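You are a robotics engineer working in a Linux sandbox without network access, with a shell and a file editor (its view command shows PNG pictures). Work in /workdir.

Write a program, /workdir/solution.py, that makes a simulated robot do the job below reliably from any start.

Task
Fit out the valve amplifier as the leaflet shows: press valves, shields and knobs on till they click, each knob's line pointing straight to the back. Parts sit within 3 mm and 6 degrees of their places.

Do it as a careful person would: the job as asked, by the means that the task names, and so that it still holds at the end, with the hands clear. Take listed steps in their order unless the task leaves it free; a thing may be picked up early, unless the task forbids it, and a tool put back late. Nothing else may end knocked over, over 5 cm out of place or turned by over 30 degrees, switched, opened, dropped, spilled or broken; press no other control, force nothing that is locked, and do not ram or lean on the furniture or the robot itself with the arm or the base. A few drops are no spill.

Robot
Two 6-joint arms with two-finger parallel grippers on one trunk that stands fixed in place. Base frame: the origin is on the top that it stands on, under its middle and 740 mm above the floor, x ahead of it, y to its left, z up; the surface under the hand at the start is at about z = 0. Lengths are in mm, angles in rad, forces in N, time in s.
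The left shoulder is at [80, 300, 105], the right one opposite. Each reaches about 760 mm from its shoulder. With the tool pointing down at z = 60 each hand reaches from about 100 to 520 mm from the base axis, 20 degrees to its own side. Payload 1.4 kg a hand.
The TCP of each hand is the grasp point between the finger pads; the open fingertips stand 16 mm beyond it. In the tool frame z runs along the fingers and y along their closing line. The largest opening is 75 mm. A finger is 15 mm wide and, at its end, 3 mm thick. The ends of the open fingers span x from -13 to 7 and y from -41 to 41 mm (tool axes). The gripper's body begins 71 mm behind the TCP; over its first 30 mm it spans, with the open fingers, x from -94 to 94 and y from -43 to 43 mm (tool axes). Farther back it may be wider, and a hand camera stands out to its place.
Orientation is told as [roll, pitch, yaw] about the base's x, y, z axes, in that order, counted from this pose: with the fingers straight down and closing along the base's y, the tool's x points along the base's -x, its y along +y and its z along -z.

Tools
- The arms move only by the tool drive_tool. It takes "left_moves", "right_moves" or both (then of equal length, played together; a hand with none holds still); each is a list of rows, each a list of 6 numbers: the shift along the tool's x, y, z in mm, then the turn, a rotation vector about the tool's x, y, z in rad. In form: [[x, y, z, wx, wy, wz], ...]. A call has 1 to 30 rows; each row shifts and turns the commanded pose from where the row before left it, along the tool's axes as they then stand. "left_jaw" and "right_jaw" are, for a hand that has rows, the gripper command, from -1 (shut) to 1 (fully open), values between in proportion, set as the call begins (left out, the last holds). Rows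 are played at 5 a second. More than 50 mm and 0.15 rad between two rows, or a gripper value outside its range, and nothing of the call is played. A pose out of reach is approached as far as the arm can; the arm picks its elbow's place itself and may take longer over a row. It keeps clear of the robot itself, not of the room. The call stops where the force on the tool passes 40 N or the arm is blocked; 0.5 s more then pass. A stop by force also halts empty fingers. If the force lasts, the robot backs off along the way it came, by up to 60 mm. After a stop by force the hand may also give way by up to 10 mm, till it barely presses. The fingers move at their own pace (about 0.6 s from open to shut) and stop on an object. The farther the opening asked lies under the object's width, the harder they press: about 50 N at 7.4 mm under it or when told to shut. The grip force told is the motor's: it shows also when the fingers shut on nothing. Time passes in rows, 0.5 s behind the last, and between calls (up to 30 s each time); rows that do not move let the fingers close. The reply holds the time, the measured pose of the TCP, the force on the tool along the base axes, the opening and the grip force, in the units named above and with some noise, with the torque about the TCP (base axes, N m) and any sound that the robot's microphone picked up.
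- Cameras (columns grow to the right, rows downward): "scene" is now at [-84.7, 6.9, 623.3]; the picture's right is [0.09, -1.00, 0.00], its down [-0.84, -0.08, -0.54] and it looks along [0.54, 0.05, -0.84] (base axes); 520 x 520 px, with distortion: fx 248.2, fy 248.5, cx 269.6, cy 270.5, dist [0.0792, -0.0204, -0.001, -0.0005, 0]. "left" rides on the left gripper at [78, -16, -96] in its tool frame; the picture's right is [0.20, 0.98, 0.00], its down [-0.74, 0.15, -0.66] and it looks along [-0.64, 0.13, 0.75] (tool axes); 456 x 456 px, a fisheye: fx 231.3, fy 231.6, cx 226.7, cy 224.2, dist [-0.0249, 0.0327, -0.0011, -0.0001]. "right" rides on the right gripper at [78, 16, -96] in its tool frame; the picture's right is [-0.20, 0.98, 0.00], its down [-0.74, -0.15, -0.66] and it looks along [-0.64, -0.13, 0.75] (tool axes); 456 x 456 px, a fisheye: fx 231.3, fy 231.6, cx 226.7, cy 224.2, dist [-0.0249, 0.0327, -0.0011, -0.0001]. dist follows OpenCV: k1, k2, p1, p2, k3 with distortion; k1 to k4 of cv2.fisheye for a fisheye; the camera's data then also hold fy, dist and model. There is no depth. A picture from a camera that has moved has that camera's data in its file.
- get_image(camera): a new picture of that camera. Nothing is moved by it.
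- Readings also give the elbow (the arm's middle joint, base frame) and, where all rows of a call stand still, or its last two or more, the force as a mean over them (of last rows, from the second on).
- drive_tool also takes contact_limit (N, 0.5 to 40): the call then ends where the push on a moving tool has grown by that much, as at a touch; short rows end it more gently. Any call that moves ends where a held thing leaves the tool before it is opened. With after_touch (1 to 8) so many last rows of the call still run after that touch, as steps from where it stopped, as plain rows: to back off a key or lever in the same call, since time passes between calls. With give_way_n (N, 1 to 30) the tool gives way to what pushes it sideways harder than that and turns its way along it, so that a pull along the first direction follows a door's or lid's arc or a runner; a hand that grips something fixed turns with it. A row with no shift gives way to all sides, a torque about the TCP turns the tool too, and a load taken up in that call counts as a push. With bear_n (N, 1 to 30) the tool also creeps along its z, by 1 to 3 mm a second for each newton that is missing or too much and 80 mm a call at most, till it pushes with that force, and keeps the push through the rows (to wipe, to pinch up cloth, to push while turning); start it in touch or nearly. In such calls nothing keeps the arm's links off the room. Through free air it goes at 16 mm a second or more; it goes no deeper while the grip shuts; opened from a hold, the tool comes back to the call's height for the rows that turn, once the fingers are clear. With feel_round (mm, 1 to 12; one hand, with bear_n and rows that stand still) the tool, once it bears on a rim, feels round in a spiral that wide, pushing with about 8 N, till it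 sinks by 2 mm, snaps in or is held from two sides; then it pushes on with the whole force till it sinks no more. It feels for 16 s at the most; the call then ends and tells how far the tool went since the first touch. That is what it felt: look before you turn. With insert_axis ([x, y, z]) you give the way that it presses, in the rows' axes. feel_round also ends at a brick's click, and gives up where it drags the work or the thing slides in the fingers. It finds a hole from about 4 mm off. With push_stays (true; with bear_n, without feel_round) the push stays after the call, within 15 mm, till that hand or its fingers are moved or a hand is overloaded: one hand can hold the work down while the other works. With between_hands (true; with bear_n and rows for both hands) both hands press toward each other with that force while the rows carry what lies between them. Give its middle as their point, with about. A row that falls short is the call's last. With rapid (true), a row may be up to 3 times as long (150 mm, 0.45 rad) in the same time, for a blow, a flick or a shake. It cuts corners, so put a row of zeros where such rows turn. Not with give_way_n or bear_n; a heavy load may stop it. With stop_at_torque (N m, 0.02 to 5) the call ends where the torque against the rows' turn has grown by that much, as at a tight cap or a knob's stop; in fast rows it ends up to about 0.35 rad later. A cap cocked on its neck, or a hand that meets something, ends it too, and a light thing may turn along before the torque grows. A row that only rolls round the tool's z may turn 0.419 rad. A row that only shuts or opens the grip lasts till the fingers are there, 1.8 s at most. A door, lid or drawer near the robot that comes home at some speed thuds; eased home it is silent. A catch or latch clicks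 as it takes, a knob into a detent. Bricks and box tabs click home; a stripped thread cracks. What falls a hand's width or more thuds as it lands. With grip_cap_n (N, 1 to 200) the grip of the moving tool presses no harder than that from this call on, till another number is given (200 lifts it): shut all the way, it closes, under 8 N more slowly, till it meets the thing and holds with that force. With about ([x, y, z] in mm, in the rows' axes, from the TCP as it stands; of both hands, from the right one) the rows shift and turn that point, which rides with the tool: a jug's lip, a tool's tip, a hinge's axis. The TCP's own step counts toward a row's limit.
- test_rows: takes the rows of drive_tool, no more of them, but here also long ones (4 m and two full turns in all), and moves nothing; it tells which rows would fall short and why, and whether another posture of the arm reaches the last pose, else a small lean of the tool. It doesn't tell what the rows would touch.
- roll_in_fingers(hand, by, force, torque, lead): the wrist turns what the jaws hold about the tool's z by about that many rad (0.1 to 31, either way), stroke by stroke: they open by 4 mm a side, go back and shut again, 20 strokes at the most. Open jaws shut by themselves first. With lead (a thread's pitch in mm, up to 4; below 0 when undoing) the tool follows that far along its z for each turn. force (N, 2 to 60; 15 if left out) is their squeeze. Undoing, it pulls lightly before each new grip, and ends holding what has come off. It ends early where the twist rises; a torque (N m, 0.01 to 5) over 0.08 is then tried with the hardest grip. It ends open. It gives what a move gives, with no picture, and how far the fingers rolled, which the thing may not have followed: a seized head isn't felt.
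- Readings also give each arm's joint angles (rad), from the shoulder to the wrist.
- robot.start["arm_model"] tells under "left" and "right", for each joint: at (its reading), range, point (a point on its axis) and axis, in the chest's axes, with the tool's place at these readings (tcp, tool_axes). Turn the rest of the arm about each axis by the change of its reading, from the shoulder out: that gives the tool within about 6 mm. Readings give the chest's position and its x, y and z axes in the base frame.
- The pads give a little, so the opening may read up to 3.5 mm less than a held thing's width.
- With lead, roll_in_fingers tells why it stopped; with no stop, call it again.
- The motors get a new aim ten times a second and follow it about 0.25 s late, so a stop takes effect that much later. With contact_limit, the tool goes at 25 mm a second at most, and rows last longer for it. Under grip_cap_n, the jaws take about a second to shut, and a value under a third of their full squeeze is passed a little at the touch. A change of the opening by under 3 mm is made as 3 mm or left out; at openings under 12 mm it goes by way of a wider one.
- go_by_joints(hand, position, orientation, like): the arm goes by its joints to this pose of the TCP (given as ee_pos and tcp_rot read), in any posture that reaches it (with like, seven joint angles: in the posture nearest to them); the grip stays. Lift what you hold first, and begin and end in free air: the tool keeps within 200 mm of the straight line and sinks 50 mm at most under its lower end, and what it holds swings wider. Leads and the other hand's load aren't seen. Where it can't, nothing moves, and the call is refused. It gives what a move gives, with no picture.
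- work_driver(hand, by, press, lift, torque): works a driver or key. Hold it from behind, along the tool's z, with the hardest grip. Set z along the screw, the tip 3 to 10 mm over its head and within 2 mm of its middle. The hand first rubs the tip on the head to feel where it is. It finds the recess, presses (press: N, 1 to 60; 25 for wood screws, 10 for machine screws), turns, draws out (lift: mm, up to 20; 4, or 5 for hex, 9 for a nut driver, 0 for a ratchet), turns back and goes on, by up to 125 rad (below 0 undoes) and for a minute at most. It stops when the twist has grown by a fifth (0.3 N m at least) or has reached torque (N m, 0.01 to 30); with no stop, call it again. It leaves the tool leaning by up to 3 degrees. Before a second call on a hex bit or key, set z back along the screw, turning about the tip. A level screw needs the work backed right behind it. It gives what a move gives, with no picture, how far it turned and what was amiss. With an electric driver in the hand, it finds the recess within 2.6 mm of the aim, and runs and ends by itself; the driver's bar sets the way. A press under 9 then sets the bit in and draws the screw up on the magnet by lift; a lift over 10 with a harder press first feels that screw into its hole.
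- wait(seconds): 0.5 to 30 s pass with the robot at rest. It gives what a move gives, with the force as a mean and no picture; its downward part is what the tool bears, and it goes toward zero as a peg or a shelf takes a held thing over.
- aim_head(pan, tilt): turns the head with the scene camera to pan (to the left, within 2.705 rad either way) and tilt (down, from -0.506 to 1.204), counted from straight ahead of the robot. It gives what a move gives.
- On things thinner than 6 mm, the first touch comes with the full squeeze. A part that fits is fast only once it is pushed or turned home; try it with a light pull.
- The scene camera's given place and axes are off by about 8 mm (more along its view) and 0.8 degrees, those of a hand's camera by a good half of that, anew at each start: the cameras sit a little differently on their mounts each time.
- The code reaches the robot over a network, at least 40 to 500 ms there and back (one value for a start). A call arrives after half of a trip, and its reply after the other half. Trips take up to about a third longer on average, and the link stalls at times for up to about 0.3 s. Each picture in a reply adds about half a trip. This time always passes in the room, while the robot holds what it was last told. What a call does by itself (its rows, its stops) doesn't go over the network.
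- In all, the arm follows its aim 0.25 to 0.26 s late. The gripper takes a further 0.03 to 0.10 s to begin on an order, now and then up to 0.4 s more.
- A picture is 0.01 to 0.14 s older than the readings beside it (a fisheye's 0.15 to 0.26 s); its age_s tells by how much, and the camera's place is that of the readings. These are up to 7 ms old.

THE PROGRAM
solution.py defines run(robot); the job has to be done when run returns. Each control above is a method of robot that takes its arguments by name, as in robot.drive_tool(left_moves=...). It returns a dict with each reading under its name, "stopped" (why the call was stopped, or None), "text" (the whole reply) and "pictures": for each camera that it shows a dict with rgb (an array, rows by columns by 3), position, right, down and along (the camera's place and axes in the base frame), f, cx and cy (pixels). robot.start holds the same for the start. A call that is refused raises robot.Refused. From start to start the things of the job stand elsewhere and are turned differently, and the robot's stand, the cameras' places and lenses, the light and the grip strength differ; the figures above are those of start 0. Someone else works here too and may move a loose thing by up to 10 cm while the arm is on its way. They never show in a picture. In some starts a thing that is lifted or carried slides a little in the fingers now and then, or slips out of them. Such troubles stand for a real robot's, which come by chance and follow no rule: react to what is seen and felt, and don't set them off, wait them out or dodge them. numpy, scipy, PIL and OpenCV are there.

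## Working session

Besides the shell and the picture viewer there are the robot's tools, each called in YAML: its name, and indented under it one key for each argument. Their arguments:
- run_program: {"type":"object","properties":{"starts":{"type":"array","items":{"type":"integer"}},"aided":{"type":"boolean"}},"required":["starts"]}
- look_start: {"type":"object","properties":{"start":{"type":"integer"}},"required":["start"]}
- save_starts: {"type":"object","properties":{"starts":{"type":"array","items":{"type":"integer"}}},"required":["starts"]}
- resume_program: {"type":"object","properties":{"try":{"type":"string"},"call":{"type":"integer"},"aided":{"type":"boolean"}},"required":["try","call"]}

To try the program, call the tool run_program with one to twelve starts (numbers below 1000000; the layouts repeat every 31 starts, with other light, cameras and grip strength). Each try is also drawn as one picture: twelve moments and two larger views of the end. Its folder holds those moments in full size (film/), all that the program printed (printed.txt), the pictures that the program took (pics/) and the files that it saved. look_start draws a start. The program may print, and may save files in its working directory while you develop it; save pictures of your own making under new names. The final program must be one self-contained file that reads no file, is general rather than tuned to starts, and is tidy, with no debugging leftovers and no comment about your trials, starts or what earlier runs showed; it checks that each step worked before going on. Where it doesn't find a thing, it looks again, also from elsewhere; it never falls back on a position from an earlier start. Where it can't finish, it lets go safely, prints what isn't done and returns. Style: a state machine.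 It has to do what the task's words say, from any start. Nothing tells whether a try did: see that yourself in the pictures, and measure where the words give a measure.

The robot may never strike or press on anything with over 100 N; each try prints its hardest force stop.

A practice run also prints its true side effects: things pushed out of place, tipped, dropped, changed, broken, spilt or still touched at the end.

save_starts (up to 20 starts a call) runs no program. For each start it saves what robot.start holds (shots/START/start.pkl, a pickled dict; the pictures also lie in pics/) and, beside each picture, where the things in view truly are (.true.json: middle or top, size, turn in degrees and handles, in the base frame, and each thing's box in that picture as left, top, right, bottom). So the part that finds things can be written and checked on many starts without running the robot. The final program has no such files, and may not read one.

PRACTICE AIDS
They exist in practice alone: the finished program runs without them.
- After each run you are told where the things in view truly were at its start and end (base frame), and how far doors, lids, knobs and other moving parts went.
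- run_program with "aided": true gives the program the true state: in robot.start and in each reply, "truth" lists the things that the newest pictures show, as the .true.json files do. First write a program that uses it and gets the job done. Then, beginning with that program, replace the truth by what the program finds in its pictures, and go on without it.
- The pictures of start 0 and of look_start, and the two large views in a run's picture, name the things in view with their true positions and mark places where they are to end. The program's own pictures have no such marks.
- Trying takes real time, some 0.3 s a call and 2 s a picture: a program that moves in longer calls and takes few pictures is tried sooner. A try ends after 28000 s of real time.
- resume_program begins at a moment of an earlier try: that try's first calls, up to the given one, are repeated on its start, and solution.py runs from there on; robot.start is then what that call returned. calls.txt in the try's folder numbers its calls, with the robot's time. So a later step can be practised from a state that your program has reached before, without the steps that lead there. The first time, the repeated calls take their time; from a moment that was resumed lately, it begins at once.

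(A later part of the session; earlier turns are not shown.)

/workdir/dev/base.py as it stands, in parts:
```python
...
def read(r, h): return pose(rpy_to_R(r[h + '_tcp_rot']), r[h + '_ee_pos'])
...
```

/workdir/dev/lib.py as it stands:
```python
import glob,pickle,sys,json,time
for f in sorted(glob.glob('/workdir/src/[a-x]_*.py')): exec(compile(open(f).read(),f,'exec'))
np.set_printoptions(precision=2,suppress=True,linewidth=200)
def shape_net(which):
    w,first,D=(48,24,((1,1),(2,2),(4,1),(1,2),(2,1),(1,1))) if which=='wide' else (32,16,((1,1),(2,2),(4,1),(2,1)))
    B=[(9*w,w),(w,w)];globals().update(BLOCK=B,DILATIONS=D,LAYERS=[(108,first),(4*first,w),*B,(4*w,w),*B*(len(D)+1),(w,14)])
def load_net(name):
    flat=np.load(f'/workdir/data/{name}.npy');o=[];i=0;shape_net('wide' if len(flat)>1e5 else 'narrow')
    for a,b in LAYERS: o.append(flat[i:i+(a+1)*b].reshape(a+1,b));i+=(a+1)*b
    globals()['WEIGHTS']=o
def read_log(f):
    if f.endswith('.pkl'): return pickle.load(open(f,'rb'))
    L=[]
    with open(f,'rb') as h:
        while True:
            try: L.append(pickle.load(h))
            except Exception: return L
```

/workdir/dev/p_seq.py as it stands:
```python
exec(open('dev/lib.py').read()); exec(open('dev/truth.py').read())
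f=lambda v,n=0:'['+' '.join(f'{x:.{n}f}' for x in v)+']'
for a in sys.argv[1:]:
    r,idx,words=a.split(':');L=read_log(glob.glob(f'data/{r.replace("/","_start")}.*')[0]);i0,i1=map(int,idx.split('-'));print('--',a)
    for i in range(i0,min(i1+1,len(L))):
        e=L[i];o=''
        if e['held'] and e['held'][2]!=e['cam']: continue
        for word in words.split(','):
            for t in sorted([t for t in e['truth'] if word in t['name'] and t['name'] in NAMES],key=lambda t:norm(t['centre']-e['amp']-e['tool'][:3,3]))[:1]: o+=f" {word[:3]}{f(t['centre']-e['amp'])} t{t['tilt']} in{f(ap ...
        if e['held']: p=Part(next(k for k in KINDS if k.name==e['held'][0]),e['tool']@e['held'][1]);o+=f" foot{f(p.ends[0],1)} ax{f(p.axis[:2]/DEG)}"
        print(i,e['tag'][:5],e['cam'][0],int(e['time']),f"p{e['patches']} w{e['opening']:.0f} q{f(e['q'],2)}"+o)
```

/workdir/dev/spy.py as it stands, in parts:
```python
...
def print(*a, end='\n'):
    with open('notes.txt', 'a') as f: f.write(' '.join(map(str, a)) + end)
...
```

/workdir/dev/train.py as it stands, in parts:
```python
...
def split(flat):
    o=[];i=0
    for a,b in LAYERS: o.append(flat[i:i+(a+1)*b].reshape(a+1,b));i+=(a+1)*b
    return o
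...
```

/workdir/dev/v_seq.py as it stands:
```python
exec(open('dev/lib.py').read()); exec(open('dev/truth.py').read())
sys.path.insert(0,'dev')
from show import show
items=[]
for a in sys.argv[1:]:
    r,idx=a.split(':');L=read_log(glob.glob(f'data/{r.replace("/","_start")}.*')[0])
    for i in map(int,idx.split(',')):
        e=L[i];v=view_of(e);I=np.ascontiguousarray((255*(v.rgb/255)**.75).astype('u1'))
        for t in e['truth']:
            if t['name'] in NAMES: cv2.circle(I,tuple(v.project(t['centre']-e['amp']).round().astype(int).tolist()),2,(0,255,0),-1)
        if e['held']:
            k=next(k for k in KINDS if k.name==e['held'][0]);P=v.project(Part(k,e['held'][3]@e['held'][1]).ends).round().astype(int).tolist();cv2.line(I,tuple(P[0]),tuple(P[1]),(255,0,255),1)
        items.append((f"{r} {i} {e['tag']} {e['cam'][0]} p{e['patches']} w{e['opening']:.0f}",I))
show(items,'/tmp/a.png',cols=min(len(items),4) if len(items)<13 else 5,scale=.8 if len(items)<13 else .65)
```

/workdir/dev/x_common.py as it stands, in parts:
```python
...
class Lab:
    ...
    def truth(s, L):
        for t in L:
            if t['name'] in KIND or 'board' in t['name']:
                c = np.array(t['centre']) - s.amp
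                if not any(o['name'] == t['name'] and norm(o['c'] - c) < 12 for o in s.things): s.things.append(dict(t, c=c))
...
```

View /tmp/a.png

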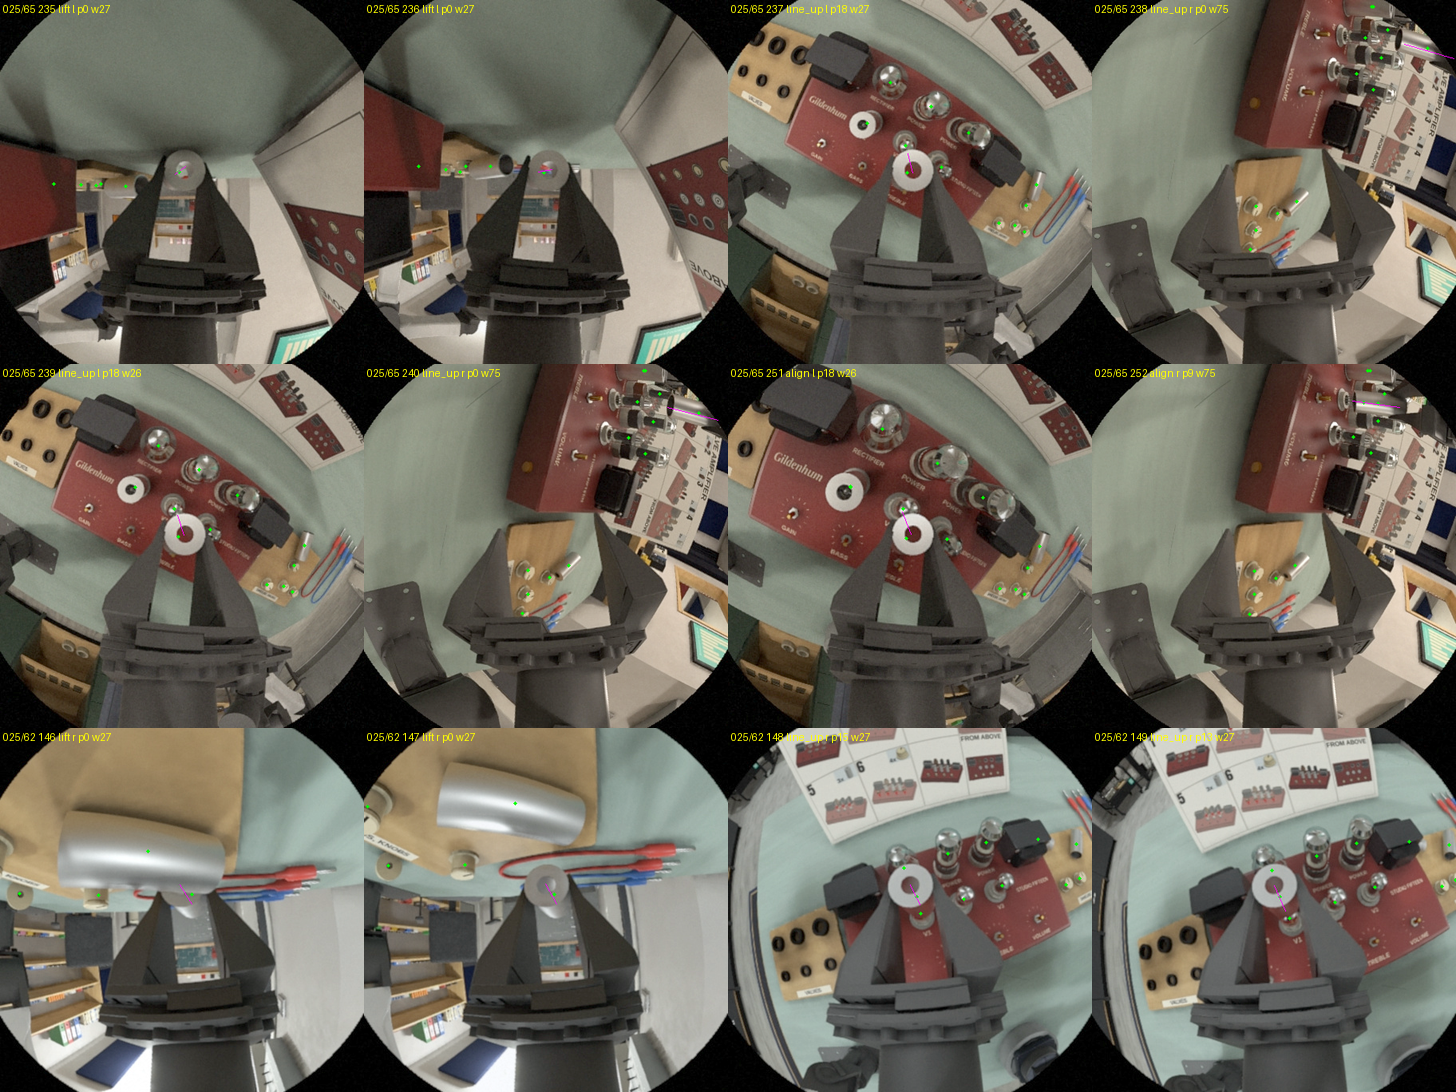

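```bash
cd /workdir && cat > dev/p_knobs.py <<'E'
exec(open('dev/lib.py').read()); exec(open('dev/truth.py').read())
for f in sys.argv[1:]:
    L=read_log(f);out=[];last=None
    for i,e in enumerate(L):
        K=[t for t in e['truth'] if t['name']=='control knob' and t['tilt']>25 and t['centre'][2]<30]
        s=[(tuple((np.array(t['centre'])-e['amp']).round(-1).astype(int)[:2]),round(t['tilt']/10)*10) for t in K]
        if s and s!=last and len(out)<4: out.append(f"{i}:{e['tag']}{[(int(a[0]),int(a[1]),b) for a,b in s]}");last=s
    if out: print(f,*out)
E
python3 dev/p_knobs.py data/02*.log data/01[5-9]*.log; python3 - <<'E'
import pickle
L=pickle.load(open('/workdir/data/layouts.tab','rb'))
print(L[0][0]);[print(p) for p in L[0][1]]
print(sum(1 for a,P in L for p in P if 'knob' in p[0] and p[2]>5))
E
```

```text
data/022_start102.log 0:calibrate[(-90, -320, 30)]
data/022_start108.log 0:calibrate[(-90, -360, 30)]
data/024_start35.log 0:calibrate[(-90, -350, 30)]
data/024_start46.log 0:calibrate[(-90, -360, 30)]
data/024_start53.log 0:calibrate[(-90, -320, 30)]
data/025_start62.log 0:calibrate[(-100, -330, 100)] 315:put_down[(20, -260, 100)] 386:put_down[(20, -350, 180)]
data/025_start66.log 0:calibrate[(-90, -350, 30)]
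data/025_start77.log 0:calibrate[(-90, -360, 30)]
[285.  50.   0.]
('small preamp valve', array([-26., 357.,  39.]), 0, -89.0)
('small preamp valve', array([-25., 295.,  39.]), 0, -89.0)
('small preamp valve', array([-23., 233.,  39.]), 0, -89.0)
('valve shield', array([  73., -208.,   23.]), 90, 143.0)
('valve shield', array([  40., -307.,   23.]), 90, -138.0)
('valve shield', array([  40., -387.,   23.]), 90, -178.0)
('power valve', array([ 45., 296.,  53.]), 0, -89.0)
('power valve', array([ 46., 234.,  53.]), 0, -89.0)
('rectifier valve', array([ 44., 358.,  55.]), 0, -89.0)
('control knob', array([ -30., -226.,   18.]), 0, -90.0)
('control knob', array([ -30., -272.,   18.]), 0, -90.0)
('control knob', array([-104., -330.,   12.]), 98, -76.0)
('control knob', array([ -30., -364.,   18.]), 0, -90.0)Traceback (most recent call last):
  File "/workdir/dev/p_knobs.py", line 3, in <module>
    L=read_log(f);out=[];last=None
  File "<string>", line 14, in read_log
FileNotFoundError: [Errno 2] No such file or directory: 'data/01[5-9]*.log'
Traceback (most recent call last):
  File "<stdin>", line 4, in <module>
  File "<stdin>", line 4, in <genexpr>
TypeError: cannot unpack non-iterable int object
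```

```bash
cd /workdir && python3 - <<'E'
import pickle,numpy as np
L=pickle.load(open('/workdir/data/layouts.tab','rb'))
for i in range(31):
    a,P=L[i]
    print(i,a[:2].astype(int).tolist(),len(P),[(n.split()[-2][:2]+n.split()[-1][:2],c.astype(int).tolist(),t,int(y)) for n,c,t,y in P if t>3 and 'shield' not in n or 'knob' in n and c[2]<15],'S',[t for n,c,t,y in P if 'shield' in n])
E
```

```text
0 [285, 50] 13 [('cokn', [-104, -330, 12], 98, -76)] S [90, 90, 90]
1 [285, 50] 13 [('prva', [-109, 442, 10], 91, -69), ('prva', [-91, 322, 16], 112, 179), ('cokn', [-117, -331, 9], 0, 158)] S [90, 0, 90]
2 [235, -100] 13 [('prva', [-62, 357, 19], 91, 44), ('cokn', [-116, -350, 9], 0, -162)] S [90, 89, 90]
3 [285, 50] 13 [('prva', [-143, 377, 10], 91, 1)] S [90, 89, 106]
4 [285, -50] 13 [('prva', [-75, 379, 19], 91, 40), ('cokn', [-88, -349, 15], 33, 61)] S [90, 90, 0]
5 [285, -50] 12 [('prva', [-138, 306, 10], 91, 0)] S [75, 90, 90]
6 [285, -50] 13 [('prva', [-70, 343, 19], 91, 25)] S [91, 90, 89]
7 [285, -50] 13 [('prva', [-134, 383, 10], 89, -4), ('cokn', [-111, -373, 9], 0, -56)] S [90, 90, 90]
8 [285, -50] 13 [('prva', [-128, 366, 10], 91, 32), ('prva', [-95, 342, 15], 77, 131), ('cokn', [-130, -339, 9], 0, 172)] S [90, 90, 103]
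9 [235, -100] 13 [('prva', [-92, 351, 16], 110, -140), ('cokn', [-145, -368, 9], 0, -135), ('cokn', [-92, -317, 14], 27, 10)] S [90, 76, 90]
10 [285, -50] 13 [('prva', [-154, 352, 10], 91, -169), ('pova', [-86, 307, 22], 78, -173), ('cokn', [-116, -322, 9], 0, 59)] S [90, 0, 104]
11 [285, 50] 13 [('prva', [-109, 375, 10], 91, -173), ('cokn', [-106, -361, 9], 0, 123)] S [89, 91, 76]
12 [285, 50] 13 [('prva', [-135, 274, 10], 91, -129), ('cokn', [-119, -333, 9], 0, 35)] S [90, 0, 0]
13 [285, 50] 13 [('cokn', [-112, -316, 9], 0, -42), ('prva', [-146, 348, 10], 91, -13)] S [0, 0, 0]
14 [285, -50] 13 [('cokn', [-113, -330, 9], 0, 166)] S [0, 90, 90]
15 [285, 0] 13 [('cokn', [-88, -365, 15], 34, -146), ('prva', [-125, 358, 10], 91, -43)] S [90, 90, 0]
16 [285, 0] 13 [] S [99, 90, 90]
17 [285, -50] 13 [('prva', [-122, 381, 10], 89, 14), ('prva', [-129, 271, 10], 91, 48), ('cokn', [-154, -319, 9], 0, -25)] S [89, 0, 91]
18 [285, -50] 13 [('cokn', [-93, -352, 9], 0, -64)] S [90, 0, 90]
19 [285, -50] 13 [('cokn', [-117, -325, 9], 0, 157)] S [90, 0, 91]
20 [285, 50] 13 [('prva', [-63, 348, 19], 89, 4), ('cokn', [-107, -362, 9], 0, 168)] S [91, 0, 90]
21 [285, 50] 13 [('cokn', [-107, -336, 9], 0, -24)] S [90, 90, 90]
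22 [285, 50] 13 [('cokn', [-90, -323, 14], 28, -31)] S [0, 0, 0]
23 [285, -50] 13 [('prva', [-137, 250, 10], 91, -137)] S [90, 90, 90]
24 [285, 50] 12 [] S [89, 89, 91]
25 [285, 50] 12 [('cokn', [-112, -319, 9], 0, 170)] S [90, 90, 90]
26 [235, -100] 13 [('prva', [-105, 384, 10], 91, 153), ('cokn', [-117, -368, 9], 0, -10)] S [90, 90, 90]
27 [285, -50] 12 [] S [90, 0, 90]
28 [285, 50] 13 [('cokn', [-90, -375, 14], 27, -92)] S [0, 90, 90]
29 [285, -50] 13 [('prva', [-130, 297, 10], 89, -126), ('cokn', [-125, -323, 9], 0, -33), ('cokn', [-97, -374, 9], 0, -48)] S [90, 78, 0]
30 [285, -50] 11 [] S [91, 89, 91]
```

```bash
cd /workdir && python3 dev/p_seq.py 025/62:303-340:knob | cut -c1-170 && python3 dev/v_seq.py 025/62:307,308,309,311,312,313,315,316,317,318,319,320,321,322,323; grep -n "KNOB" dev/labels.py dev/train.py | head -20
```

```text
-- 025/62:303-340:knob
303 inspe r 2252 p0 w34 q[0.96 -0.00 0.52 1.41 -0.12 -0.63] kno[-104 -330 12] t98 in[46.0 -10.3 98.1]
304 inspe r 2258 p0 w34 q[-0.09 -0.29 0.75 1.41 0.56 -1.48] kno[-104 -330 12] t98 in[39.6 -27.8 42.6]
305 inspe r 2262 p7 w34 q[0.36 -0.29 0.58 1.45 0.24 -1.96] kno[-104 -330 12] t98 in[27.4 52.5 88.6]
306 inspe r 2267 p5 w34 q[0.46 -0.36 0.65 1.30 0.13 -0.96] kno[-104 -330 12] t98 in[45.1 6.0 80.4]
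307 inspe r 2276 p0 w34 q[0.56 -0.63 0.81 1.33 -0.33 0.60] kno[-104 -330 12] t98 in[-2.0 12.5 82.3]
308 inspe r 2282 p0 w34 q[-0.13 -0.12 0.66 1.25 -0.18 1.24] kno[-104 -330 12] t98 in[47.9 -29.0 44.6]
309 inspe r 2285 p0 w34 q[0.29 -0.05 0.50 1.40 -0.25 1.05] kno[-104 -330 12] t98 in[21.9 -19.3 79.8]
310 pick r 2292 p0 w34 q[0.22 0.04 0.56 1.34 -0.03 -0.02] kno[-104 -330 12] t98 in[-2.4 0.3 59.0]
311 pick r 2296 p0 w34 q[0.20 0.07 0.73 1.14 -0.03 -0.03] kno[-104 -330 12] t98 in[-2.6 1.1 11.4]
312 lift r 2298 p0 w24 q[0.20 0.07 0.74 1.14 -0.03 -0.03] kno[-105 -331 13] t99 in[-1.5 0.2 10.1] foot[-93.6 -328.4 12.1] ax[-56 -11]
313 lift r 2301 p0 w24 q[0.21 0.02 0.67 1.26 -0.03 -0.03] kno[-105 -330 40] t99 in[-1.0 1.0 10.3] foot[-110.8 -332.6 37.9] ax[56 11]
314 put_d r 2310 p0 w24 q[0.69 -0.41 1.04 0.56 -0.32 -1.80] kno[18 -271 47] t94 in[-0.8 0.6 9.9] foot[24.0 -274.1 45.9] ax[-44 37]
315 put_d r 2319 p0 w34 q[0.75 -0.52 0.99 0.75 -0.31 -1.74] kno[20 -265 21] t98 in[-4.3 -1.5 62.5]
316 inspe r 2321 p6 w34 q[0.85 -0.59 1.02 0.77 -0.20 -1.88] kno[20 -265 21] t98 in[40.7 19.7 63.9]
317 inspe r 2334 p0 w34 q[0.43 -0.23 0.59 1.14 -0.38 1.88] kno[20 -265 21] t98 in[27.2 -4.8 70.1]
318 inspe r 2339 p0 w34 q[-0.11 0.25 0.31 1.30 0.08 1.53] kno[20 -265 21] t98 in[56.9 -16.5 40.5]
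319 inspe r 2346 p4 w34 q[0.31 -0.23 0.67 0.67 0.02 0.35] kno[20 -265 21] t98 in[36.7 -31.7 47.1]
320 inspe r 2353 p0 w34 q[0.26 0.01 0.41 1.03 0.48 -1.38] kno[20 -265 21] t98 in[50.4 26.2 44.8]
321 inspe r 2361 p0 w34 q[0.06 0.31 0.07 1.31 0.26 0.68] kno[20 -265 21] t98 in[12.2 -36.6 79.8]
322 inspe r 2364 p0 w34 q[-0.21 0.46 0.03 1.40 0.45 0.46] kno[20 -265 21] t98 in[34.6 -8.5 88.5]
323 pick r 2374 p0 w34 q[0.69 -0.38 0.85 0.80 -0.21 -1.38] kno[20 -265 21] t98 in[2.1 -0.6 60.5]
324 inspe r 2378 p0 w34 q[0.81 -0.27 0.76 0.86 -0.27 -1.93] kno[20 -265 21] t98 in[6.0 43.7 64.7]
325 inspe r 2382 p4 w34 q[0.59 -0.50 0.90 0.66 -0.03 -1.12] kno[20 -265 21] t98 in[27.6 9.1 60.5]
326 inspe r 2388 p0 w34 q[0.46 -0.29 0.59 0.82 -0.28 0.52] kno[20 -265 21] t98 in[50.5 -16.2 77.9]
327 inspe r 2398 p0 w34 q[0.25 0.11 0.25 1.27 0.38 -1.69] kno[20 -265 21] t98 in[21.2 27.6 69.2]
328 inspe r 2407 p0 w34 q[0.37 0.28 0.02 1.33 -0.32 1.01] kno[20 -265 21] t98 in[54.0 -26.8 76.1]
329 inspe r 2412 p0 w34 q[0.04 0.39 0.13 1.45 0.06 1.53] kno[20 -265 21] t98 in[22.2 -7.3 44.2]
330 inspe r 2415 p0 w34 q[-0.23 0.30 0.17 1.43 0.19 1.39] kno[20 -265 21] t98 in[57.6 -17.2 81.0]
331 pick r 2426 p0 w34 q[0.81 -0.33 0.85 0.80 -0.35 -1.29] kno[20 -265 21] t98 in[2.8 -0.9 61.9]
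332 pick r 2431 p0 w34 q[0.71 -0.21 0.95 0.55 -0.32 -1.37] kno[20 -265 21] t98 in[1.4 0.2 15.0]
333 lift r 2441 p0 w26 q[0.67 -0.30 1.02 0.50 -0.24 -1.62] kno[22 -265 21] t98 in[3.2 0.7 14.7] foot[27.1 -268.0 15.2] ax[-39 32]
334 lift r 2444 p0 w26 q[0.67 -0.35 0.94 0.63 -0.24 -1.62] kno[22 -264 46] t99 in[3.2 0.7 15.2] foot[27.9 -266.6 41.0] ax[-39 32]
335 line_ r 2462 p9 w26 q[0.62 0.11 0.26 1.32 0.80 -1.73] kno[-56 -107 101] t159 in[4.4 -0.2 14.9] foot[-58.1 -104.6 93.6] ax[-0 -0]
337 align r 2467 p7 w26 q[0.61 0.12 0.31 1.27 0.83 -1.75] kno[-59 -108 89] t160 in[4.2 0.5 15.5] foot[-60.1 -105.4 81.6] ax[0 -0]
339 align r 2470 p7 w26 q[0.61 0.11 0.31 1.27 0.83 -1.75] kno[-58 -108 89] t160 in[4.6 -0.0 15.0] foot[-60.3 -104.7 81.7] ax[0 -1]
dev/labels.py:52:    if t['tilt']<20 and c[2]>DECK and abs(norm(d)-k.length/2*np.sin(tilt))<1.1 and k is not KNOB: return axis_of(np.arctan2(d[1],d[0]),tilt),'stand',9
dev/labels.py:53:    if t['tilt']<=3 and k is KNOB: return EZ,'stand',9
dev/labels.py:120:                if o['sd']<1.6+2*(k is KNOB): l.update(a=o['tool'][:3,:3]@o['a'],why='held',c=m if own else m.clip(c-.5,c+.5) if o['s']<.8 else c,noise=max(o['ms'],.25*o['sd']) if own else np.hypot(noise,.2*o['sd']))
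```

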